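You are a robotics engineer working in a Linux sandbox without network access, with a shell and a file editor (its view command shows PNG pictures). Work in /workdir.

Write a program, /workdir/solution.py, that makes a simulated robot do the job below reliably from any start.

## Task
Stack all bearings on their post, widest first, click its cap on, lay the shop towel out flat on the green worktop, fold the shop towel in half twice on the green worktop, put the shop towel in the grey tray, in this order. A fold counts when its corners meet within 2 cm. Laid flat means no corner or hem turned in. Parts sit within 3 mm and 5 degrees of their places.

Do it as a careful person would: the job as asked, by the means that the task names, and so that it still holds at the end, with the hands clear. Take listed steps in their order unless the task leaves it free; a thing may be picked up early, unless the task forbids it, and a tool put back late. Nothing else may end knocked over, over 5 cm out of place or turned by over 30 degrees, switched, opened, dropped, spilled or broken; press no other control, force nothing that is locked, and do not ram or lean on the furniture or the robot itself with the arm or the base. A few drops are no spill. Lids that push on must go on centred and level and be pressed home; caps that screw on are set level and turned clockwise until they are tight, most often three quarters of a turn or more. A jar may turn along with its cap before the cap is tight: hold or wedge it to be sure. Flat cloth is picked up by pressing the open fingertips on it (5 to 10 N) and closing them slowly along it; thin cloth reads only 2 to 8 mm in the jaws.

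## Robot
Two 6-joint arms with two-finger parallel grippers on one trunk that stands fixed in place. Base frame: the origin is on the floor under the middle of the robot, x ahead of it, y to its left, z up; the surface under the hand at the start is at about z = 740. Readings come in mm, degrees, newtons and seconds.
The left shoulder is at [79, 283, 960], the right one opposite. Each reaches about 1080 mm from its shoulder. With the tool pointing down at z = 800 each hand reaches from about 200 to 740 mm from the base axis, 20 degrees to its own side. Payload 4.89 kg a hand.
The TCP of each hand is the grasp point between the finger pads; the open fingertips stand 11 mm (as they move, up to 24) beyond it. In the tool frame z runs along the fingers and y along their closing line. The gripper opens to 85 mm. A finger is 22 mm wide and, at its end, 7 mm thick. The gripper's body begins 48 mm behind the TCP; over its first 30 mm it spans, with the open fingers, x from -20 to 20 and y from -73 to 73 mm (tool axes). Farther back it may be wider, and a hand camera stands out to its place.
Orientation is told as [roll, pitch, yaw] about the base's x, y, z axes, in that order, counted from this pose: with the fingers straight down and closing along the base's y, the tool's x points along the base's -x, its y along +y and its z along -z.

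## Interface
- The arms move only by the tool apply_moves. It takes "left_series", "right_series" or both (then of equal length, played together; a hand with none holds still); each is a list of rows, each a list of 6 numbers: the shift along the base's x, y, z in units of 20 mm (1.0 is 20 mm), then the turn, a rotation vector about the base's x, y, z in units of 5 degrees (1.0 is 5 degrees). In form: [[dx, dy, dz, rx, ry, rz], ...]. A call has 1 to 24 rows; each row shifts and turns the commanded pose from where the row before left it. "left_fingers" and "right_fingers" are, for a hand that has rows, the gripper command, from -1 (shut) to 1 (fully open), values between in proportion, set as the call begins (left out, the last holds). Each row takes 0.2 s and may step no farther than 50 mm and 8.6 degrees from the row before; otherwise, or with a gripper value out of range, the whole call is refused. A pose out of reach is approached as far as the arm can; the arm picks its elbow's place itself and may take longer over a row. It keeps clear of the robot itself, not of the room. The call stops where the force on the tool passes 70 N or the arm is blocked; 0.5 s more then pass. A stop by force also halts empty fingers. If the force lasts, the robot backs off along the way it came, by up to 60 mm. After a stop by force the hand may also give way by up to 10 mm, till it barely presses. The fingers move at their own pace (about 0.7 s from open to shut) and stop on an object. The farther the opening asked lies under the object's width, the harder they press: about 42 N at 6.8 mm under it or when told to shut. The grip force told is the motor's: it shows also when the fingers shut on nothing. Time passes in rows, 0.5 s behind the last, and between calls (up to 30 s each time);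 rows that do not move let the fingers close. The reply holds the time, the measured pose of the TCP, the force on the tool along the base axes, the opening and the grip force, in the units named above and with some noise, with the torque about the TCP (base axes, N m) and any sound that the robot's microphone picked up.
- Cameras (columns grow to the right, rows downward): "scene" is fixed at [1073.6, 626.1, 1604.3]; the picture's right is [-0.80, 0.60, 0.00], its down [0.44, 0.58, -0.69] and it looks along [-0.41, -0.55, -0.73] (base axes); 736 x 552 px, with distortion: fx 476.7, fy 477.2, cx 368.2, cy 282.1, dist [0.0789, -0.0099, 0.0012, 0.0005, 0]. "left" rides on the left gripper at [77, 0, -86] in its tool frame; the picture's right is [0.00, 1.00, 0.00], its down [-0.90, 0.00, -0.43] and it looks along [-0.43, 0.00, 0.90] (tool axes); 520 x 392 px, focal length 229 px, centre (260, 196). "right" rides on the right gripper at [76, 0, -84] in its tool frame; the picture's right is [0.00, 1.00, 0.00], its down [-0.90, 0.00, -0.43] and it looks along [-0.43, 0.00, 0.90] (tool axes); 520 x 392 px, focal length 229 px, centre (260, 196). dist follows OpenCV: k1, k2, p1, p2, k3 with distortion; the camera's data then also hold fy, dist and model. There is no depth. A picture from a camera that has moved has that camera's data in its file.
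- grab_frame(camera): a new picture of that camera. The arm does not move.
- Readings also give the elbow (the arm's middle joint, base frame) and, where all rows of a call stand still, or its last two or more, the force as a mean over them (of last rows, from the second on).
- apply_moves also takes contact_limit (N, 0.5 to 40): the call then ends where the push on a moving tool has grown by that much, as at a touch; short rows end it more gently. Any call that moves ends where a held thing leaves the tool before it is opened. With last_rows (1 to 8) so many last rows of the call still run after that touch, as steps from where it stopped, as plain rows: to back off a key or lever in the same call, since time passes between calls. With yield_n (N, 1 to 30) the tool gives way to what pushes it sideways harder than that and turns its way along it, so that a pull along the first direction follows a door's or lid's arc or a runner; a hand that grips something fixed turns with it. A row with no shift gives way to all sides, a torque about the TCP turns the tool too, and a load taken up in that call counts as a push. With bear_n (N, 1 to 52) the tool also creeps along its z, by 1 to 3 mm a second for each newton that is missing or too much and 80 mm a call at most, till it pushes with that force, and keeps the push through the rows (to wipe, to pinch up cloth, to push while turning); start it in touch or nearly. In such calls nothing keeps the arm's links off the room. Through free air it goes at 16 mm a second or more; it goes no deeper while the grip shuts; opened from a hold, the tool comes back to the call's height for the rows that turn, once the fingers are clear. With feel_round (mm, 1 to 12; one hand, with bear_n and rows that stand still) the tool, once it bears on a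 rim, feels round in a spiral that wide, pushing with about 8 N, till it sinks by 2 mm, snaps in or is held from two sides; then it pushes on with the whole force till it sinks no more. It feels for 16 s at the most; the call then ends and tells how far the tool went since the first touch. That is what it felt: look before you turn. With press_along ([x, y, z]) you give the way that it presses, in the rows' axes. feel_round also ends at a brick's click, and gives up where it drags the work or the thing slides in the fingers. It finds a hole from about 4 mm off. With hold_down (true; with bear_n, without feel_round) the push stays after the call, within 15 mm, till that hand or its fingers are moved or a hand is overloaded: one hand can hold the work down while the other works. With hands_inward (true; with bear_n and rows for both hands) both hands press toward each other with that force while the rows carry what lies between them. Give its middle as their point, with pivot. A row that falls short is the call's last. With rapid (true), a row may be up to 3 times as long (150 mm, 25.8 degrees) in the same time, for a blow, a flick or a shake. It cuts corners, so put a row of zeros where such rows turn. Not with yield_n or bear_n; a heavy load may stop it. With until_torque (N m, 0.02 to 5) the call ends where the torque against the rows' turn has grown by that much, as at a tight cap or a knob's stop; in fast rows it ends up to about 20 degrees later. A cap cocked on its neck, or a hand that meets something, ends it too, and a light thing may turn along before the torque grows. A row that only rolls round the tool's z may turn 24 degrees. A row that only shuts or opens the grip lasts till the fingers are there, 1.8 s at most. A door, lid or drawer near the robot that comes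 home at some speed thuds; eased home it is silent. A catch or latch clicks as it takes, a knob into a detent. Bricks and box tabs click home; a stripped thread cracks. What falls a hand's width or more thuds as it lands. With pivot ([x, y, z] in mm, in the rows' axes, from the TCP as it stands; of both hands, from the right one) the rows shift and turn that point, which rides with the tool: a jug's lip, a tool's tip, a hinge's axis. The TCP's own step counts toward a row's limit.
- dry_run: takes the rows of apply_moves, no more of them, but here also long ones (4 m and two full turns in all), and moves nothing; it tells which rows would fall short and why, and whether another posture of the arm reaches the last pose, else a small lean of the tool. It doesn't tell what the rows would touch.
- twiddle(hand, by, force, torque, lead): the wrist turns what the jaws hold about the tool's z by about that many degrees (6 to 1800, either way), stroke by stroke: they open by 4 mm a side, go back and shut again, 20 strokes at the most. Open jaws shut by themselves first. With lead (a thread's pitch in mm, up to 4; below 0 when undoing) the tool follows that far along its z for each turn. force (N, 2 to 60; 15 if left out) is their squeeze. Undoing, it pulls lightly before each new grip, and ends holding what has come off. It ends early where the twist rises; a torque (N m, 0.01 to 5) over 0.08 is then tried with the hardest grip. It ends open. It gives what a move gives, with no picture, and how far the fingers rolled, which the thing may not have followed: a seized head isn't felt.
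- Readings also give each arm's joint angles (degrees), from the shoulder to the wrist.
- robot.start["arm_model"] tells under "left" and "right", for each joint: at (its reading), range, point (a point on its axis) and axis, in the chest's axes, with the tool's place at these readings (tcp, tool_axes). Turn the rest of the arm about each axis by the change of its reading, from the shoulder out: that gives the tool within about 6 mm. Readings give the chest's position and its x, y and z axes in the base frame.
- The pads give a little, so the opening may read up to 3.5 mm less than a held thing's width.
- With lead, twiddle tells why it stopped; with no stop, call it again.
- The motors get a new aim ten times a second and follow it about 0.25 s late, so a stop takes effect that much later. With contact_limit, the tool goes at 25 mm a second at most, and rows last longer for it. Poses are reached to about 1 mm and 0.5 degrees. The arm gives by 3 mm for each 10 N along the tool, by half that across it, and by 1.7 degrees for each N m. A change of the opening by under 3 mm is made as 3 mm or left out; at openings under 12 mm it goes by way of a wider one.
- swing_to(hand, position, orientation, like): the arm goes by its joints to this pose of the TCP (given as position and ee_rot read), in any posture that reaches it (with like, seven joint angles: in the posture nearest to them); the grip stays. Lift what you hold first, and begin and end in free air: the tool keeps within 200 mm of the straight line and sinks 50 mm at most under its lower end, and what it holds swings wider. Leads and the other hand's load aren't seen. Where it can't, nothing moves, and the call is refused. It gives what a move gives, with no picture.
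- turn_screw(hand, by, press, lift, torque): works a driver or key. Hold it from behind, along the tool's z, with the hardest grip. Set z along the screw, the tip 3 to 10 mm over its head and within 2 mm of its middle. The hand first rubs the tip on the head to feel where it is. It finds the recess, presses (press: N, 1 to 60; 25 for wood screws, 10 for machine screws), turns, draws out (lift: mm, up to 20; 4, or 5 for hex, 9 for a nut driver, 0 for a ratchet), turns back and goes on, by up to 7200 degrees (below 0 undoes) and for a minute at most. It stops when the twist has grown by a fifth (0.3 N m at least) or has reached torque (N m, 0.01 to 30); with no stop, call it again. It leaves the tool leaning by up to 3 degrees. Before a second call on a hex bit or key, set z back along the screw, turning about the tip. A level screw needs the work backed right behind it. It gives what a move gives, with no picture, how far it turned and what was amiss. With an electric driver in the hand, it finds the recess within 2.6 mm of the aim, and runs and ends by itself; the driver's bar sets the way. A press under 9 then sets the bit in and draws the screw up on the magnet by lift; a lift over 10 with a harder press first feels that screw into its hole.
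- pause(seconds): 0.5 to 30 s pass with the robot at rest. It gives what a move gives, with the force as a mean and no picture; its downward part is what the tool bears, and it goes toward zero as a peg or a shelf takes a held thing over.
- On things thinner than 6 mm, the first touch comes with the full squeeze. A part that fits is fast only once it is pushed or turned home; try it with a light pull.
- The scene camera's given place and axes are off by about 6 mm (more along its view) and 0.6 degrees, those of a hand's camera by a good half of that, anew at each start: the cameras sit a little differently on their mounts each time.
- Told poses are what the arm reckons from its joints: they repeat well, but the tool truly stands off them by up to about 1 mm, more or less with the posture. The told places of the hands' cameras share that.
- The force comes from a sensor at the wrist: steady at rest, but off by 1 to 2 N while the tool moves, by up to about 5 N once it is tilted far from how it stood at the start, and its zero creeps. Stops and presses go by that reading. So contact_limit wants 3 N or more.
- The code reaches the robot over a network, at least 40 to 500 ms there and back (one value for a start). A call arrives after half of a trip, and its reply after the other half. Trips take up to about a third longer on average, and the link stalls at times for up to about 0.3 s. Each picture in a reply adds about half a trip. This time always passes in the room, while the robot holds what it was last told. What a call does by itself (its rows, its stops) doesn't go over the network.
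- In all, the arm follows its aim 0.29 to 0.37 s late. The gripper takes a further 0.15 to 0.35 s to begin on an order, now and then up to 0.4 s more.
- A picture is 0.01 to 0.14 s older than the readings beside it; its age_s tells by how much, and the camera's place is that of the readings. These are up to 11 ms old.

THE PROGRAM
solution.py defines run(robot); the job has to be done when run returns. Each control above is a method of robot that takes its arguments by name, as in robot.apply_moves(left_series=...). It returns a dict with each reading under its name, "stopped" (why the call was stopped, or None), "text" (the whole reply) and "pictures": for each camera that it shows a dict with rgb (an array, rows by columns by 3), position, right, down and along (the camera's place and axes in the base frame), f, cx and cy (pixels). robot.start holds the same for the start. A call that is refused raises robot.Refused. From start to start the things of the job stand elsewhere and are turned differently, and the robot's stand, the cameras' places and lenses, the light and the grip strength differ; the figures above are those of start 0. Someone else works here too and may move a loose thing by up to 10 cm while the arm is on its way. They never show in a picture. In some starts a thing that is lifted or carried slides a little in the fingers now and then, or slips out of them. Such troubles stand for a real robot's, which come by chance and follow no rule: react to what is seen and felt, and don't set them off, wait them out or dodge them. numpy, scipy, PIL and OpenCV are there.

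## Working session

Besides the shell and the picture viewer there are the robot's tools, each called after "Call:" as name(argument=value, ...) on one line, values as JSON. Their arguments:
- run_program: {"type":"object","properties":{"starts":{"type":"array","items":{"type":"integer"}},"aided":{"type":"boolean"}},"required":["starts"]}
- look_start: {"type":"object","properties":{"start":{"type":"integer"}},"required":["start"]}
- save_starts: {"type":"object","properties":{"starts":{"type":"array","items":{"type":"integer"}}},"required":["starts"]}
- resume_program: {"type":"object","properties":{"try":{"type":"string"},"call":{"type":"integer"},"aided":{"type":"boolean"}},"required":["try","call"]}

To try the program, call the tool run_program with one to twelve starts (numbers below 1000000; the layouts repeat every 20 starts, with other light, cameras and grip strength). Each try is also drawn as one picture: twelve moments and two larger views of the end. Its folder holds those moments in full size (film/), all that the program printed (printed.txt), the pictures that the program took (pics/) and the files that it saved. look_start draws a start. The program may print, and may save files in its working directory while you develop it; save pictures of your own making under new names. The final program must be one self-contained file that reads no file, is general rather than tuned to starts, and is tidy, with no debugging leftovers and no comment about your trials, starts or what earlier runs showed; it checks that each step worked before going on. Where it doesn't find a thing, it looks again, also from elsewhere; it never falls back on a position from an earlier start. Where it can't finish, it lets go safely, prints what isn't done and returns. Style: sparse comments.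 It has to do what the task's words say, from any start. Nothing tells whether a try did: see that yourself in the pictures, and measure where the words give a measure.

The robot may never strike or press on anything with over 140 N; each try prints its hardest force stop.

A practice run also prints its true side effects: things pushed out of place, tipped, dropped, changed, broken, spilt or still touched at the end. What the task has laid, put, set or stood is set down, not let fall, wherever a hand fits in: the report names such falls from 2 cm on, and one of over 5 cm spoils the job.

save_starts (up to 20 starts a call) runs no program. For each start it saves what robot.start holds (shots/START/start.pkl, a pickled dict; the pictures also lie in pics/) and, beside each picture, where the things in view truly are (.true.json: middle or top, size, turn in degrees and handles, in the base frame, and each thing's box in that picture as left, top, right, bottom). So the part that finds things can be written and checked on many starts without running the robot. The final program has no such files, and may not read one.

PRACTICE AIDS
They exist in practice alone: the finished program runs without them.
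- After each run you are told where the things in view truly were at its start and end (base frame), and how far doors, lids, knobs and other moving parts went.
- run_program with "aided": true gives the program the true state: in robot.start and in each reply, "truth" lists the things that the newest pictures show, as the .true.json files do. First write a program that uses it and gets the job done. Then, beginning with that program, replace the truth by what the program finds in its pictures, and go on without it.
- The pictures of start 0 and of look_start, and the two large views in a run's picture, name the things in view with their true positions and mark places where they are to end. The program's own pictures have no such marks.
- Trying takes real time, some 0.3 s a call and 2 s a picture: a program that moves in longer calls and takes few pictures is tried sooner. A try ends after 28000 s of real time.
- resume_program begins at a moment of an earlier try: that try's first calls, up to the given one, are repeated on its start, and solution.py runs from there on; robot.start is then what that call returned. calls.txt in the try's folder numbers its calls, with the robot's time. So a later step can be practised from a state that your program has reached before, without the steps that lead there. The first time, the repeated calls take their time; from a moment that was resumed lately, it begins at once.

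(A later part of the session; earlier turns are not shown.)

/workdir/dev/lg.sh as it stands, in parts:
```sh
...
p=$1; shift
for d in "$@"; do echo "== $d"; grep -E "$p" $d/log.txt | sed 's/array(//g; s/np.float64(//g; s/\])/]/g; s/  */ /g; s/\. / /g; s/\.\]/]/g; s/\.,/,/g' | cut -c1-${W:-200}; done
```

```bash
cd /workdir; f(){ sed 's/array(//g; s/np.float64(//g; s/\])/]/g; s/  */ /g; s/\. / /g; s/\.\]/]/g; s/\.,/,/g; s/, /,/g' | cut -c1-215; }; grep -B9 "taut 551" runs/029_start15/log.txt | f; echo; grep -B8 "taut 0.0" runs/029_start10/log.txt | f;  echo; grep -B6 "taut 552" runs/029_start19/log.txt | f
```

```text
 mv 162.6 9 {'l': 44,'r': 44} |l [ 472.9 -33.6 913.8 0.4 -0.1 -132.1] F[ 0.4 0.3 -0.2] o44.1/0 |r [ 498.7 -393.3 913.3 0.7 -0.1 -38 ] F[ 0.3 -0.3 -0.2] o44.1/0 
 mv 164.2 4 {'l': 44,'r': 44} |l [ 472.9 -32.6 789.4 0.3 -0.1 -132.1] F[ 0.4 0.1 -0.9] o44.1/0 |r [ 497.8 -394.9 795.4 -0.2 -0.3 -38.2] F[-4.8 -2.7 16.8] o46.4/6 
 mv 167.0 4 {'contact_limit': 14} |l [ 473.8 -32.6 767.6 0.8 0.1 -132.1] F[ 0.4 0 -0.9] o44.1/0 |r [ 499.1 -393.4 763.6 1.6 0.1 -38.3] F[-1 0.5 9 ] o51.9/0 
 mv 169.0 6 {'bear_n': 8} |l [ 474.3 -33.2 763.2 0.6 0.2 -132.1] F[-0.9 -0.3 6.2] o44.7/2 |r [ 499.1 -393.4 763.8 1.5 0.1 -38.3] F[-0.6 0.4 7.8] o51.6/0 
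 mv 175.2 3 {'l': 0,'r': 0} {'bear_n': 8} |l [ 475.4 -34.2 765.4 1.6 0 -132 ] F[ 3 -1.1 7.9] o5.2/4 |r [ 499.5 -392.7 765.4 1.7 0.5 -38.3] F[-0.8 0.3 7.7] o34.8/6 
 mv 177.1 2 {'l': 0,'r': 0} |l [ 472.1 -31.7 773.3 0.1 0.2 -131.5] F[ 1.4 -0.5 -1.3] o2.3/26 |r [ 498.3 -393.5 775.5 0.4 -0.1 -37.9] F[-0.2 0.1 -0.7] o33.9/8 
 mv 178.5 3 {'l': 0,'r': 0} |l [ 472.1 -31.7 773.3 0.1 0.2 -131.5] F[ 1.2 -0.4 -1.3] o2.3/26 |r [ 498.3 -393.5 775.5 0.4 -0.1 -37.9] F[-0 0.1 -0.5] o33.6/8 
 mv 183.5 21 |l [ 474.9 -33.5 1184.6 0.1 -0.3 -44.5] F[ 0 1 -0.6] o2.3/26 |r [ 475.5 -334 1183.9 -0.1 -0.2 -138 ] F[-0.4 -0.3 -0.4] o33.6/8 
 mv 189.6 22 {'contact_limit': 3.5} |l [ 474.7 95.7 1184.5 0.1 -0.3 -44.6] F[-0.1 0.5 -0.9] o2.3/26 |r [ 475 -463.5 1183.9 -0.1 -0.2 -138 ] F[-0.3 0.3 -0.3] o33.6/8 
 taut 551.2 ['left','right']

 mv 190.5 3 {'l': 0} {'bear_n': 8} |l [ 473.3 43.7 765 0.7 0 -141.2] F[-1.6 1 8.8] o0.0/27 
 mv 191.8 2 {'l': 0} |l [ 473.1 43.8 775.1 0.7 0 -141.2] F[-0.1 0.2 -0.7] o0.0/27 
 mv 193.5 1 {'l': 60} |l [ 474.2 41.3 786.9 0.3 0 -141.2] F[-0.2 0 -0.8] o60.1/0 
 mv 195.3 3 {'contact_limit': 14} |l [ 475.2 40.7 767.4 0.5 0.3 -141.6] F[-1 0.3 8.1] o60.8/2 
 mv 197.4 6 {'bear_n': 8} |l [ 475.2 40.7 767.3 0.4 0.3 -141.6] F[-0.9 0.2 8.3] o60.8/2 
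 mv 200.1 3 {'l': 0} {'bear_n': 8} |l [ 475 41.2 765.3 0.7 -0.1 -141.6] F[-2.1 1.2 7.7] o0.0/26 
 mv 201.4 2 {'l': 0} |l [ 474.8 41.4 775.3 0.7 -0.1 -141.1] F[-0.4 0.2 -0.2] o0.0/25 
 mv 206.6 21 |l [ 475.6 1.6 1184.2 0.2 0.3 -44.1] F[-0.4 0.3 -0.1] o0.0/25 |r [ 475.4 -298.5 1184 -0.1 0 -136.2] F[0 0.2 0.5] o2.4/34 
 taut 0.0 ['right']
--
 mv 276.8 8 {'l': 54,'r': 44} |l [ 516.5 20.3 913.8 0.3 0.3 -125.1] F[-0.3 0.1 0.4] o54.5/0 |r [ 530.6 -330.3 913.3 0.9 -0.3 -39.8] F[0.3 0.7 0.6] o44.0/0 
 mv 279.4 4 {'l': 54,'r': 44} |l [ 517.7 20.7 787.8 0.6 0.1 -125 ] F[-0.1 0.3 0 ] o54.5/0 |r [ 530.1 -328.6 789.2 0.6 0 -40.3] F[-0.1 0.5 0.6] o44.0/0 
 mv 281.2 3 {'contact_limit': 14} |l [ 517.5 20.5 765.2 0.7 0.1 -125 ] F[ 0 -0.4 0.1] o54.5/0 |r [ 530.4 -329.5 767.8 0.6 0 -40.3] F[0.7 0.2 1.1] o44.0/0 
 mv 283.3 6 {'bear_n': 8} |l [ 518 20.2 760.2 0.9 0.1 -125 ] F[-0.2 -0.1 5.7] o54.7/1 |r [ 530.7 -329.6 762.4 1 -0.2 -40.2] F[-0 0.9 4.4] o44.8/1 
 mv 289.6 3 {'l': 0,'r': 0} {'bear_n': 8} |l [ 518.4 18.2 764.8 1.2 -0.2 -125.1] F[ 1.3 -5.8 9 ] o3.6/4 |r [ 530.7 -328.5 765.5 0.9 -0.3 -40 ] F[-0.5 3.9 8.3] o1.3/31 
 mv 290.9 2 {'l': 0,'r': 0} |l [ 516.6 22.8 773.6 0 0 -125.1] F[-0.6 -0.3 -0.4] o3.6/3 |r [ 529.6 -330.9 774.3 0.3 0.2 -40 ] F[0.2 0.8 0.5] o1.3/30 
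 mv 294.9 21 |l [ 489.6 7.7 1145.5 0.1 0.1 -77.7] F[-0.1 0 -0.4] o2.8/34 |r [ 494.4 -310.1 1145.3 0 -0.3 -104.1] F[0 0.8 0.2] o0.0/19 stopped in row 15 (right hand): the held thing left the tool; the commanded pose 
 mv 297.2 7 |l [ 474.6 0.7 1184.1 0.1 0.1 -52.9] F[ 0.4 -0.4 -0.5] o2.8/34 |r [ 475 -299.3 1184.2 0 -0.1 -137.7] F[0 0.1 0.1] o0.0/19 
 taut 0.0 ['left']

 mv 349.1 6 {'bear_n': 8} |l [735.7 143.6 770.1 -1 -0.3 11.3] F[-0.3 -0.9 6.2] o54.8/2 |r [ 765.5 -255 762.6 0.6 0.1 51.3] F[-1.4 -0.8 6.5] o44.7/1 
 mv 350.8 3 {'l': 0,'r': 0} {'bear_n': 8} |l [736.6 142.6 772.9 -1.6 -0.2 11.2] F[ 0.4 -1.2 1.2] o39.9/38 |r [ 765.9 -253.1 765.5 1 -0.1 51.1] F[-0.6 1.7 1.4] o1.7/38 stopped in row 1 (right hand): the held thing le
 mv 352.3 2 {'l': 0,'r': 0} |l [735.1 144.3 786.3 -0.6 0.1 11.3] F[ 0.4 -0.3 -0.3] o39.9/37 |r [ 765.3 -255.1 777 0.4 0.2 51.1] F[ 0.2 -0.2 -0.2] o1.7/38 
 mv 353.7 3 {'l': 0,'r': 0} |l [735.1 144.4 786.3 -0.7 0.1 11.3] F[ 0.6 -0.2 -0.3] o39.9/37 |r [ 765.3 -255 777 0.4 0.2 51.1] F[ 0.6 0 -0.2] o1.7/37 
 mv 358.1 18 |l [ 474.8 10.6 1184.2 0.3 0 6.5] F[ 1 -0.4 -0.3] o39.9/37 |r [ 474.6 -309.6 1184.2 -0.1 -0.3 46.8] F[-0.3 -0.2 -0.2] o1.7/38 
 mv 363.7 20 {'contact_limit': 3.5} |l [ 475.1 130.9 1184.3 0.3 -0.1 6.6] F[ 0.4 -0.7 0 ] o39.9/37 |r [ 475 -429.7 1184.2 -0.1 -0.3 46.8] F[ 0.1 0 -0.1] o1.7/38 
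 taut 552.6 ['left','right']
```

```bash
cd /workdir && wc -l src/*.py && ls runs | tail -20
```

```text
  110 src/p0_head.py
  131 src/p1_rig.py
  202 src/p2_view.py
  312 src/p3_parts.py
  389 src/p4_stack.py
  152 src/p5_cloth.py
  162 src/p6_towel.py
  177 src/p7_flat.py
  205 src/p8_fold.py
   30 src/p9_main.py
 1870 total
028_start29
028_start30
028_start31
028_start32
028_start35
028_start37
028_start38
028_start39
029_start0
029_start1
029_start10
029_start12
029_start15
029_start16
029_start19
029_start3
029_start4
029_start5
029_start8
029_start9
```

```bash
cd /workdir && cat src/p0*.py src/p1*.py
```

```text
"""Stack the bearings, cap the post, then flatten, fold and put away the shop towel."""
import itertools
from types import SimpleNamespace as Item

import cv2
import numpy as np
from scipy import ndimage
from scipy.optimize import least_squares, linear_sum_assignment
from scipy.signal import fftconvolve
from scipy.spatial.transform import Rotation

HANDS = ("left", "right")
SIDE = {"left": 1, "right": -1}
WIDE_OPEN = dict.fromkeys(HANDS, 85)
FINGERS_DOWN = np.diag([-1.0, 1.0, -1.0])
UP = np.array([0.0, 0.0, 1.0])
TOP = 740.0


class Unfinished(Exception):
    """A step of the job cannot be completed."""


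def norm(v):
    return float(np.linalg.norm(v))


def unit(v):
    return np.asarray(v, float) / max(norm(v), 1e-9)


def wrap(angle, period=360.0):
    return (angle + period / 2) % period - period / 2


def heading(v):
    return float(np.degrees(np.arctan2(v[1], v[0])))


def direction(angle):
    return np.array([np.cos(np.radians(angle)), np.sin(np.radians(angle))])


def perp(v):
    return np.array([-v[1], v[0]])


def scatter(points):
    return max(norm(a - b) for a, b in itertools.combinations(points, 2))


def pose(xy, z, yaw=0.0, pitch=0.0, roll=0.0):
    return np.array([xy[0], xy[1], z, roll, pitch, yaw], float)


def axes(p):
    return Rotation.from_euler("xyz", p[3:], degrees=True).as_matrix() @ FINGERS_DOWN


def oriented(position, tool, yaw):
    """The pose with these tool axes, its yaw counted near a given one."""
    angles = Rotation.from_matrix(tool @ FINGERS_DOWN).as_euler("xyz", degrees=True)
    return np.r_[position, angles[:2], yaw + wrap(angles[2] - yaw)]


def placed(p, grasped, point):
    """The pose moved so that a point given in the tool frame comes to a place."""
    return np.r_[point - axes(p) @ grasped, p[3:]]


def slant(normal):
    return float(np.degrees(np.arccos(np.clip(normal[2], -1, 1))))


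def shifted(p, dx=0.0, dy=0.0, dz=0.0):
    return p + np.array([dx, dy, dz, 0, 0, 0])


def at_height(p, z):
    return shifted(p, dz=z - p[2])


def eased(n):
    t = np.arange(1, n + 1) / n
    return t - 0.7 * np.sin(2 * np.pi * t) / (2 * np.pi)


def tip_reach(opening):
    """How far the fingertips stand beyond the TCP; they swing on 57 mm links."""
    return 57 * np.sqrt(1 - (opening / 114 - 0.105) ** 2) - 32.7


def tips(p, opening=0.0):
    return p[:3] + tip_reach(opening) * axes(p)[:, 2]


def by_tips(xy, z, yaw, pitch=0.0, roll=0.0):
    """The pose that brings the shut fingertips to a point."""
    p = pose(xy, z, yaw, pitch, roll)
    return shifted(p, *(-tip_reach(0) * axes(p)[:, 2]))


def backed(p, distance):
    return shifted(p, *(-distance * axes(p)[:, 2]))


def turned(v, angle):
    return v[0] * direction(angle) + v[1] * direction(angle + 90)


# Balls that wrap a hand above its fingers: middles in the tool frame, and radii.
HAND_BALLS = np.array([(0, 0, -15, 22), (0, 48, -62, 27), (0, -48, -62, 27), (0, 0, -110, 48), (0, 0, -170, 50),
                       (0, 0, -230, 55), (50, 0, -110, 25), (77, 0, -92, 27)], float)


def balls(p):
    return p[:3] + HAND_BALLS[:, :3] @ axes(p).T


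def hands_apart(left, right):
    gaps = np.linalg.norm(balls(left)[:, None] - balls(right), axis=-1) - HAND_BALLS[:, 3:] - HAND_BALLS[:, 3]
    return gaps.min() > 6


class Rig:
    """The two arms, driven by absolute poses [x, y, z, roll, pitch, yaw]."""

    def __init__(self, robot):
        self.robot = robot
        self.state = robot.start
        self.sounds = ""
        self.mount = {hand: np.zeros(6) for hand in HANDS}
        self.gain = {hand: np.ones(3) for hand in HANDS}

    def pose(self, hand):
        p = np.array([*self.state[hand + "_position"], *self.state[hand + "_ee_rot"]], float)
        arm = -SIDE[hand] * self.state[hand + "_joint angles"][0]
        p[5] = arm + wrap(p[5] - arm)
        return p

    def opening(self, hand):
        return self.state[hand + "_opening"]

    def force(self, hand):
        return np.array(self.state.get(hand + "_mean force", self.state[hand + "_ft_force"]), float)

    @staticmethod
    def neutral_yaw(hand, xy):
        """The yaw at which the wrist is in the middle of its travel."""
        arm = np.asarray(xy[:2]) - (60, 420 * SIDE[hand])
        return heading(arm) + SIDE[hand] * np.degrees(np.arcsin(min(0.9, 127 / norm(arm))))

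    def rows(self, ways, step, turn):
        """Rows that take each hand through its poses, all hands in step."""
        ways = {hand: [self.pose(hand), *np.atleast_2d(way)] for hand, way in ways.items()}
        rows = {hand: [] for hand in ways}
        for k in range(len(next(iter(ways.values()))) - 1):
            legs = [way[k + 1] - way[k] for way in ways.values()]
            n = int(max(np.ceil(max(norm(d[:3]) / step, 1.15 * norm(d[3:]) / turn, 1)) for d in legs))
            for hand, way in ways.items():
                points = np.linspace(way[k], way[k + 1], n + 1)
                    twist = Rotation.from_matrix(axes(b) @ axes(a).T).as_rotvec(degrees=True)
                    rows[hand].append([float(v) for v in (*(b[:3] - a[:3]) / 20, *twist / 5)])
        return rows

    def play(self, rows, fingers=None, **options):
        count = len(next(iter(rows.values())))
        for first in range(0, count, 24):
            call = {hand + "_series": series[first:first + 24] for hand, series in rows.items()}
            for hand, opening in (fingers or {}).items():
                call[hand + "_fingers"] = float(np.clip(opening / 42.5 - 1, -1, 1))
            self.state = self.robot.apply_moves(**call, **options)
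            self.sounds += str(self.state.get("heard", ""))
            dbg_move(self, rows, fingers, options)
            if self.state["stopped"]:
                return False
        return True

    def move(self, ways, fingers=None, step=48.0, turn=8.4, **options):
        """True unless the move was stopped on the way."""
        return self.play(self.rows(ways, step, turn), fingers, **options)

    def travel(self, ways, fingers=None):
        """A brisk move through free air; True if every hand got there."""
        self.move(ways, fingers, step=70.0, turn=18.0, rapid=True)
        return self.arrived(ways)

    def follow(self, ways):
        """Moves along paths to their ends, even if a hand loses its load on the way."""
        for _ in range(3):
            self.move(ways)
            if self.arrived(ways):
                return True
            gone = np.argmin(sum(np.linalg.norm(np.array(way) - self.pose(hand), axis=1) for hand, way in ways.items()))
            ways = {hand: way[min(gone + 1, len(way) - 1):] for hand, way in ways.items()}
        return False

    def arrived(self, ways, within=8.0):
        return all(norm(self.pose(hand) - np.atleast_2d(way)[-1]) < within for hand, way in ways.items())

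    def stay(self, hands, rows=1, fingers=None, **options):
        return self.play({hand: [[0.0] * 6] * rows for hand in hands}, fingers, **options)

    def grip(self, fingers, **options):
        return self.stay(fingers, 1, fingers, **options)

    def reaches(self, ways, alone=False):
        """Whether the arms could follow these poses, clear of each other."""
        legs = len(np.atleast_2d(next(iter(ways.values()))))
        left, right = (np.vstack([self.pose(hand), ways.get(hand, [self.pose(hand)] * legs)]) for hand in HANDS)
        for k, t in itertools.product(range(0 if alone else legs), (0.25, 0.5, 0.75, 1.0)):
            if not hands_apart(left[k] + t * (left[k + 1] - left[k]), right[k] + t * (right[k + 1] - right[k])):
                dbg("   hands meet", k, t)
                return False
        for step, turn in ((150, 45), (300, 90), (900, 170)):
            rows = self.rows(ways, step, turn)
            if len(next(iter(rows.values()))) <= max(24, legs):
                break
        try:
            reply = self.robot.dry_run(**{hand + "_series": series for hand, series in rows.items()})
        except self.robot.Refused:
            return False
        dbg_if("fall short" in reply["text"], "   dry:", reply["text"][:170])
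        return "fall short" not in reply["text"]

    def calibrate(self, hand):
        """Finds how the hand's camera sits and sees colours, unless that is known; the fingers must be fully open."""
        if not self.mount[hand].any():
            view = self.look(hand)
            self.mount[hand] = view.mount_error()
            self.gain[hand] *= view.balance()

    def look(self, hand):
        reply = self.robot.grab_frame(camera=hand)
        dbg_truth(reply)
        picture = reply["pictures"][hand]
        rgb = np.clip(picture["rgb"] * self.gain[hand] + 0.5, 0, 255).astype(np.uint8)
        return View({**picture, "rgb": rgb}, self.pose(hand), self.opening(hand)).remounted(self.mount[hand])
```

```bash
cd /workdir && cat src/p2*.py src/p5*.py
```

```text
# Edges of a finger pad in the tool frame: their ends, and the side that looks brighter.
PAD_EDGES = (((11.2, 43.95, -23), (11.2, 43.95, 8), (0, 1, 0)),
             ((11.2, 49.17, -23), (11.2, 49.17, -3), (0, -1, 0)),
             ((11.2, 45.2, -26.45), (11.2, 48.0, -26.45), (0, 0, 1)),
             ((-7, 42.5, 10.72), (7, 42.5, 10.72), (0, 0, 1)),
             ((-10.48, 42.5, -20), (-10.48, 42.5, 6), (-1, 0, 0)))
# Half of the open gripper's outline in its camera's picture, from the middle column.
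GRIPPER = np.array([(0, 350), (-68, 350), (-66, 215), (-108, 215), (-160, 276), (-262, 294), (-262, 400)])
WORKTOP_GREEN = (0.79, 1.0, 0.8)


def slope(image, pixels, normals):
    """How much an image rises over one pixel along the normals."""
    ends = [pixels + way * normals for way in (0.5, -0.5)]
    high, low = (ndimage.map_coordinates(image, [p[..., 1], p[..., 0]], order=3, mode="nearest", prefilter=False)
                 for p in ends)
    return high - low


class View:
    """A picture from a hand camera, with the geometry to go between pixels and the base frame."""

    def __init__(self, picture, tool, opening):
        self.picture, self.tool, self.opening = picture, tool, opening
        self.rgb = np.asarray(picture["rgb"])
        self.cache = None
        self.free = np.pad(np.full(np.subtract(self.rgb.shape[:2], 2), 255, np.uint8), 1)
        cv2.fillPoly(self.free, [np.vstack([GRIPPER, GRIPPER[::-1] * (-1, 1)]) + (260, 0)], 0)
        self.focal = np.array([picture["f"], picture.get("fy", picture["f"])], float)
        self.centre = np.array([picture["cx"], picture["cy"]], float) - 0.5
        self.origin = np.array(picture["position"], float)
        self.frame = np.array([picture["right"], picture["down"], picture["along"]], float)

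    def remounted(self, mount):
        """The same picture for a camera shifted (mm) and turned (degrees) in its own axes."""
        view = View(self.picture, self.tool, self.opening)
        view.origin = view.origin + mount[:3] @ view.frame
        view.frame = Rotation.from_rotvec(mount[3:], degrees=True).as_matrix().T @ view.frame
        return view

    def mount_error(self):
        """How the camera sits on its mount, from the edges of the fully open finger pads in the picture."""
        points, along, brighter = [], [], []
        for mirror in (np.array([1, 1, 1]), np.array([1, -1, 1])):
            for a, b, normal in PAD_EDGES:
                for point in np.linspace(a, b, 7):
                    points.append(self.tool[:3] + axes(self.tool) @ (point * mirror))
                    along.append(axes(self.tool) @ (unit(np.subtract(b, a)) * mirror))
                    brighter.append(axes(self.tool) @ (normal * mirror))
        points = np.array(points)
        pixels = self.project(points)
        normals = np.array([unit(perp(t)) for t in self.project(points + along) - pixels])
        normals *= np.sign(((self.project(points + brighter) - pixels) * normals).sum(1))[:, None]
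        grey = cv2.GaussianBlur(self.rgb.astype(np.float32).mean(-1), (0, 0), 0.7)
        shifts = np.array(list(itertools.product(range(-20, 21), repeat=2)))
        for finger in np.split(np.arange(len(points)), 2):
            fits = np.clip(slope(grey, pixels[finger] + shifts[:, None], normals[finger]), -8, 8).sum(1)
            pixels[finger] += shifts[fits.argmax()]
        mount = np.zeros(6)
        for reach in (2.5, 1.5, 1.5):
            steps = np.arange(-reach, reach + 0.01, 0.05)
            profile = slope(grey, pixels[:, None] + steps[:, None] * normals[:, None], normals[:, None])
            peak = profile.argmax(1)
            clear = (peak > 0) & (peak < len(steps) - 1) & (profile.max(1) > 2.5)
            seen = pixels + steps[peak][:, None] * normals

            def misfit(m):
                off = ((self.remounted(m).project(points) - seen) * normals).sum(1)
                return np.r_[off[clear] / 0.4, m / (2.5, 2.5, 4.5, 0.22, 0.22, 0.22)]

            mount = least_squares(misfit, mount, loss="soft_l1").x
            pixels = self.remounted(mount).project(points)
        return mount * (clear.mean() > 0.75)

    def balance(self):
        """Gains of red, green and blue that give the worktop its usual colour."""
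        green = greens(self.rgb) & (self.free > 0)
        if green.mean() < 0.03:
            return np.ones(3)
        gain = np.array(WORKTOP_GREEN) / np.median(self.rgb[green], 0)
        return gain / gain.mean()

    def project(self, points):
        local = (np.asarray(points, float) - self.origin) @ self.frame.T
        return self.centre + self.focal * local[..., :2] / np.maximum(local[..., 2:], 1e-3)

    def on_plane(self, pixels, z):
        flat = (np.asarray(pixels, float) - self.centre) / self.focal
        rays = np.concatenate([flat, np.ones_like(flat[..., :1])], -1) @ self.frame
        return self.origin + rays * ((z - self.origin[2]) / np.minimum(rays[..., 2:], -1e-3))

    def hide(self, point, radius):
        """Leaves a held thing out of the picture."""
        size = radius * self.focal[0] / norm(point - self.origin)
        cv2.circle(self.free, [int(v) for v in self.project(point)], int(size), 0, -1)
        self.cache = None

    def tones(self):
        """Smoothed logarithms of the colours; not a number where the gripper is in the way."""
        if self.cache is None:
            self.cache = np.log(cv2.GaussianBlur(self.rgb.astype(np.float32), (0, 0), 0.6) + 30)
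            self.cache[self.free == 0] = np.nan
        return self.cache

    def sample(self, points, image=None, mode=cv2.INTER_LINEAR):
        pixels = np.clip(self.project(points), -9, 2000).astype(np.float32)
        return cv2.remap(self.rgb if image is None else image, pixels[..., 0], pixels[..., 1], mode, None, cv2.BORDER_REPLICATE)


class Plan:
    """A top view of a level plane, put together from views; rows run along x, columns along y."""

    def __init__(self, views, low, high, z, scale=1.0):
        self.low, self.scale = np.array(low, float), scale
        grid = np.meshgrid(*(np.arange(a, b, scale) for a, b in zip(low, high)), indexing="ij")
        points = np.stack([*grid, np.full(grid[0].shape, float(z))], -1).astype(np.float32)
        total = np.zeros(points.shape, np.float32)
        weight = np.zeros(points.shape[:2], np.float32)
        for view in views:
            fade = np.clip(cv2.distanceTransform(view.free, cv2.DIST_L2, 3) / 12, 0, 1)
            near = (300 / np.linalg.norm(points - view.origin, axis=-1)) ** 24
            share = (view.sample(points, fade) ** 3 * near).astype(np.float32)
            total += share[..., None] * view.sample(points, mode=cv2.INTER_CUBIC)
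            weight += share
        self.seen = weight > 1e-20
        self.rgb = total / np.maximum(weight, 1e-20)[..., None]

    def place(self, cells):
        return self.low + np.asarray(cells, float) * self.scale

    def cell(self, xy):
        return (np.asarray(xy, float) - self.low) / self.scale

    def values(self, image, xy):
        cells = self.cell(xy)
        return ndimage.map_coordinates(image, [cells[..., 0], cells[..., 1]], order=1, output=float)

    def outline(self, mask):
        contours = cv2.findContours(mask.astype(np.uint8), cv2.RETR_EXTERNAL, cv2.CHAIN_APPROX_NONE)[0]
        return self.place(max(contours, key=cv2.contourArea)[:, 0, ::-1])


def chroma(rgb, blur=1.0):
    """Red against green, green against blue (both as shares of the brightness), and the brightness."""
    f = cv2.GaussianBlur(np.asarray(rgb, np.float32), (0, 0), blur)
    light = f.sum(-1) + 15
    return (f[..., 0] - f[..., 1]) / light, (f[..., 1] - f[..., 2]) / light, light / 3


def greens(rgb):
    red, yellow, _ = chroma(rgb)
    return (yellow - red > 0.07) & (red < -0.015) & (yellow > 0.01)


def morph(mask, operation, size):
    disc = cv2.getStructuringElement(cv2.MORPH_ELLIPSE, (int(size) | 1, int(size) | 1))
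    return cv2.morphologyEx(mask.astype(np.uint8), operation, disc) > 0


def largest(mask):
    labels, count = ndimage.label(mask)
    if count == 0:
        return mask
    return labels == 1 + np.argmax(np.bincount(labels.ravel())[1:])


def rectangle(points):
    """The smallest rectangle round the points: middle, unit axes (the first nearest to x), sides."""
    centre, sides, angle = cv2.minAreaRect(np.asarray(points, np.float32))
    first = direction(wrap(angle, 90))
    if abs(first @ direction(angle)) < 0.7:
        sides = sides[::-1]
    return Item(centre=np.array(centre), axes=np.array([first, perp(first)]), sides=np.array(sides))


def edge_strength(view, points, normals, reach=0.0):
    """The colour step across runs of four points of each guessed outline; not a number where hidden."""
    half = max(reach, 0.8 * norm(points[0].mean(0) - view.origin) / view.focal[0])
    step = view.sample(points + half * normals, view.tones()) - view.sample(points - half * normals, view.tones())
    return np.sqrt(np.linalg.norm(step.reshape(len(points), -1, 4, 3).mean(2), axis=-1))


def support(strengths):
    """The mean strength along each guess, lower where little of it is seen."""
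    strengths = np.hstack(strengths)
    return np.nansum(strengths, 1) / np.maximum(np.isfinite(strengths).sum(1), 24)


def climb(score, start, spread, rounds=12, count=150):
    """A random search that closes in on the best guess; gives it and its score."""
    chance = np.random.default_rng(0)
    middle, cloud = np.array(start, float), np.diag(np.square(spread)) + 1e-9
    best = middle
    for _ in range(rounds):
        guesses = np.vstack([best, middle, chance.multivariate_normal(middle, cloud, count, check_valid="ignore")])
        values = score(guesses)
        good = guesses[np.argsort(-values)[:count // 12]]
        cloud = 0.25 * cloud + 0.75 * (good - middle).T @ (good - middle) / len(good)
        middle, best = good.mean(0), good[0]
    return best, float(values.max())


TOWEL = 400.0
CHECK = 50.0
STRIPE = 5.0


def cloth_mask(plan):
    """The largest patch of red checks, with the pale stripes along its hems."""
    red, yellow, light = chroma(plan.rgb)
    core = morph((red > 0.075) & (yellow < 0.55 * red) & plan.seen, cv2.MORPH_OPEN, 5)
    core = ndimage.binary_fill_holes(largest(morph(core, cv2.MORPH_CLOSE, 17)))
    if not core.any():
        return core
    rim = morph(core, cv2.MORPH_DILATE, 13) & (red > -0.005) & (yellow < np.maximum(0.085, 0.8 * red)) & plan.seen
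    rim &= (red > 0.03) | (light > np.median(light[core]))
    return ndimage.binary_fill_holes(largest(morph(core | rim, cv2.MORPH_OPEN, 3)))


class Cloth:
    """The towel's outline in a plan, and the corners that lie free on the worktop."""

    def __init__(self, plan):
        self.plan, self.mask = plan, cloth_mask(plan)
        self.found = self.whole = self.mask.sum() > 0.04 * TOWEL ** 2
        if not self.found:
            return
        self.whole = plan.seen[morph(self.mask, cv2.MORPH_DILATE, 7)].all() and not (
            self.mask[[0, -1]].any() or self.mask[:, [0, -1]].any())
        self.points = plan.place(np.argwhere(self.mask))
        self.centre = self.points.mean(0)
        self.cover = len(self.points) / TOWEL ** 2
        self.box = rectangle(plan.outline(self.mask))
        self.fill = len(self.points) / self.box.sides.prod()
        self.edge = self.evenly(plan.outline(self.mask))
        self.stripes = self.paleness()
        self.corners = self.free_corners()
        self.frame = [self.box_corner(*signs) for signs in ((-1, -1), (-1, 1), (1, 1), (1, -1))]
        self.sides = [norm(a.tip - b.tip) for a, b in zip(self.frame, self.frame[1:] + self.frame[:1])]

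    def paleness(self):
        """A mix of red and green in which towel and worktop are equally dark and the stripes stand out."""
        rgb = cv2.GaussianBlur(self.plan.rgb, (0, 0), 0.8)
        beside = morph(self.mask, cv2.MORPH_DILATE, 25) & ~self.mask & self.plan.seen
        contrast = np.median(rgb[self.mask], 0) - np.median(rgb[beside], 0)
        mix = np.clip(contrast[0] / max(-contrast[1], 1.0), 1.0, 4.0)
        return np.log(rgb[..., 0] + mix * rgb[..., 1] + 20)

    @staticmethod
    def evenly(outline):
        """The outline smoothed, anticlockwise, one point a millimetre."""
        if cv2.contourArea(outline.astype(np.float32), True) < 0:
            outline = outline[::-1]
        outline = ndimage.gaussian_filter1d(outline, 1.2, axis=0, mode="wrap")
        closed = np.vstack([outline, outline[:1]])
        run = np.r_[0, np.cumsum(np.linalg.norm(np.diff(closed, axis=0), axis=1))]
        at = np.arange(0, run[-1], 1.0)
        return np.stack([np.interp(at, run, closed[:, k]) for k in (0, 1)], 1)

    def around(self, point, radius=35):
        """The way into the cloth from a point of its outline, and the share of cloth about it."""
        near = self.points[np.linalg.norm(self.points - point, axis=1) < radius]
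        return unit(near.mean(0) - point), len(near) / (np.pi * radius ** 2)

    def box_corner(self, *signs):
        """Where the two hems near a corner of the box would meet, and how far the cloth falls short of it."""
        inward = -np.array(signs)[:, None] * self.box.axes
        rough = self.box.centre - self.box.sides / 2 @ inward
        local = (self.edge - rough) @ inward.T
        lines = []
        for k in (0, 1):
            hem = self.edge[(local[:, k] > 38) & (local[:, k] < 140) & (local[:, 1 - k] < np.minimum(local[:, k], 50))]
            if len(hem) < 40:
                return Item(tip=rough, hems=inward, inward=unit(inward.sum(0)), end=rough, blunt=np.inf)
            line = cv2.fitLine(hem.astype(np.float32), cv2.DIST_L1, 0, 0.01, 0.01).ravel().astype(float)
            lines.append((line[2:], line[:2] * np.sign(line[:2] @ inward[k])))
        (a, u), (b, v) = lines
        tip = a + u * np.linalg.lstsq(np.c_[u, -v], b - a, rcond=None)[0][0]
        end = self.edge[np.linalg.norm(self.edge - tip, axis=1).argmin()]
        blunt = norm(end - tip) * (self.plan.values(self.mask * 1.0, tip[None])[0] < 0.5)
        return Item(tip=tip, hems=np.array([u, v]), inward=unit(u + v), end=end, blunt=blunt)

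    def free_corners(self):
        edge, n = self.edge, len(self.edge)
        ahead, behind = np.roll(edge, -25, 0) - edge, np.roll(edge, 25, 0) - edge
        angle = (np.degrees(np.arctan2(behind[:, 1], behind[:, 0]) - np.arctan2(ahead[:, 1], ahead[:, 0]))) % 360
        corners = []
        for k in np.flatnonzero((angle == ndimage.minimum_filter1d(angle, 31, mode="wrap")) & (angle < 125)):
            lines, bent = [], 0.0
            for way in (1, -1):
                arm = edge[(k + way * np.arange(6, 38)) % n]
                along = np.linalg.svd(arm - arm.mean(0))[2][0]
                along = along * np.sign(along @ (arm[-1] - arm[0]))
                lines.append((arm.mean(0), along))
                bent = max(bent, float(np.std((arm - arm.mean(0)) @ perp(along))))
            (a, u), (b, v) = lines
            skew = abs(np.degrees(np.arcsin(np.clip(u @ v, -1, 1))))
            if skew > 28 or bent > 2.5:
                continue
            tip = a + u * np.linalg.solve(np.c_[u, -v], b - a)[0]
            blunt = norm(tip - edge[k])
            match, lined = self.pattern(tip, u, v)
            quality = match - 0.008 * skew - 0.08 * bent - 0.03 * max(0.0, blunt - 3)
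            corners.append(Item(tip=tip, hems=(u, v), inward=unit(u + v), kind=sum(lined) % 2, quality=quality))
        return sorted(corners, key=lambda c: -c.quality)

    def pattern(self, tip, u, v):
        """How well the checks fit a true corner here, and which of its hems carry a stripe."""
        s = np.arange(1.5, 64.0)
        patch = tip + s[:, None, None] * u + s[None, :, None] * v
        valid = self.plan.values(self.mask.astype(np.float32), patch) > 0.99
        if valid.mean() < 0.5:
            return 0.0, (0, 0)
        seen = self.plan.values(self.stripes, patch)
        seen = seen - ndimage.gaussian_filter(seen * valid, 9) / (ndimage.gaussian_filter(valid * 1.0, 9) + 1e-6)
        seen = seen[valid] - seen[valid].mean()
        best = (0.0, (0, 0))
        for lined in itertools.product((0, 1), repeat=2):
            for slack in itertools.product((-2.0, 0.0, 2.0), repeat=2):
                bands = []
                for has, off in zip(lined, slack):
                    middles = (STRIPE / 2 + 0.5, CHECK + 2 + off) if has else (CHECK - 1 + off,)
                    bands.append(sum(np.exp(-0.5 * ((s - m) / 2.6) ** 2) for m in middles))
                model = np.maximum(bands[0][:, None], bands[1][None, :])[valid]
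                best = max(best, (float(unit(model - model.mean()) @ unit(seen)), lined))
        return best

    def top_corner(self, corner):
        """Where the checks of the uppermost layer put its corner, near a given one."""
        offsets, across, lines = np.arange(-24.0, 25), np.arange(26.0, 116, 3), []
        for u, v in (corner.hems, corner.hems[::-1]):
            slopes = np.linspace(-0.12, 0.12, 9)
            depth = offsets[:, None, None, None] + slopes[:, None, None] * across + np.array([[CHECK + 1], [2 * CHECK + 1]])
            on, before, behind = (self.plan.values(self.stripes, corner.tip + (depth[..., None] + aside) * u + across[:, None] * v)
                                  for aside in (0, -7, 7))
            fit = (on - np.maximum(before, behind)).mean((2, 3))
            best, slope_index = np.unravel_index(fit.argmax(), fit.shape)
            lines.append(offsets[best] + slopes[slope_index] * 35)
        return corner.tip + np.array(lines) @ corner.hems


def corner_seen(view, corner, z):
    """A corner of the towel as a near view shows its hems, or None if there is none close to where it is expected."""
    plan = Plan([view], corner.tip - 110, corner.tip + 110, z)
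    mask, steps, shift = cloth_mask(plan) * 1.0, np.arange(-40.0, 40), np.zeros(2)
    for k in (0, 1):
        rays = corner.tip + np.arange(28.0, 70, 2)[:, None, None] * corner.hems[1 - k] + steps[:, None] * corner.hems[k]
        inside, seen = plan.values(mask, rays) > 0.5, plan.values(plan.seen * 1.0, rays) > 0.99
        first = inside.argmax(1)
        clear = (first > 4) & seen[np.arange(len(first)), first - 4]
        shift[k] = np.median(steps[first[clear]]) - 0.5 if clear.sum() > 4 else np.nan
    if np.isnan(shift).all():
        return None
    return Item(**{**vars(corner), "tip": corner.tip + np.nan_to_num(shift) @ corner.hems, "shift": shift})
```

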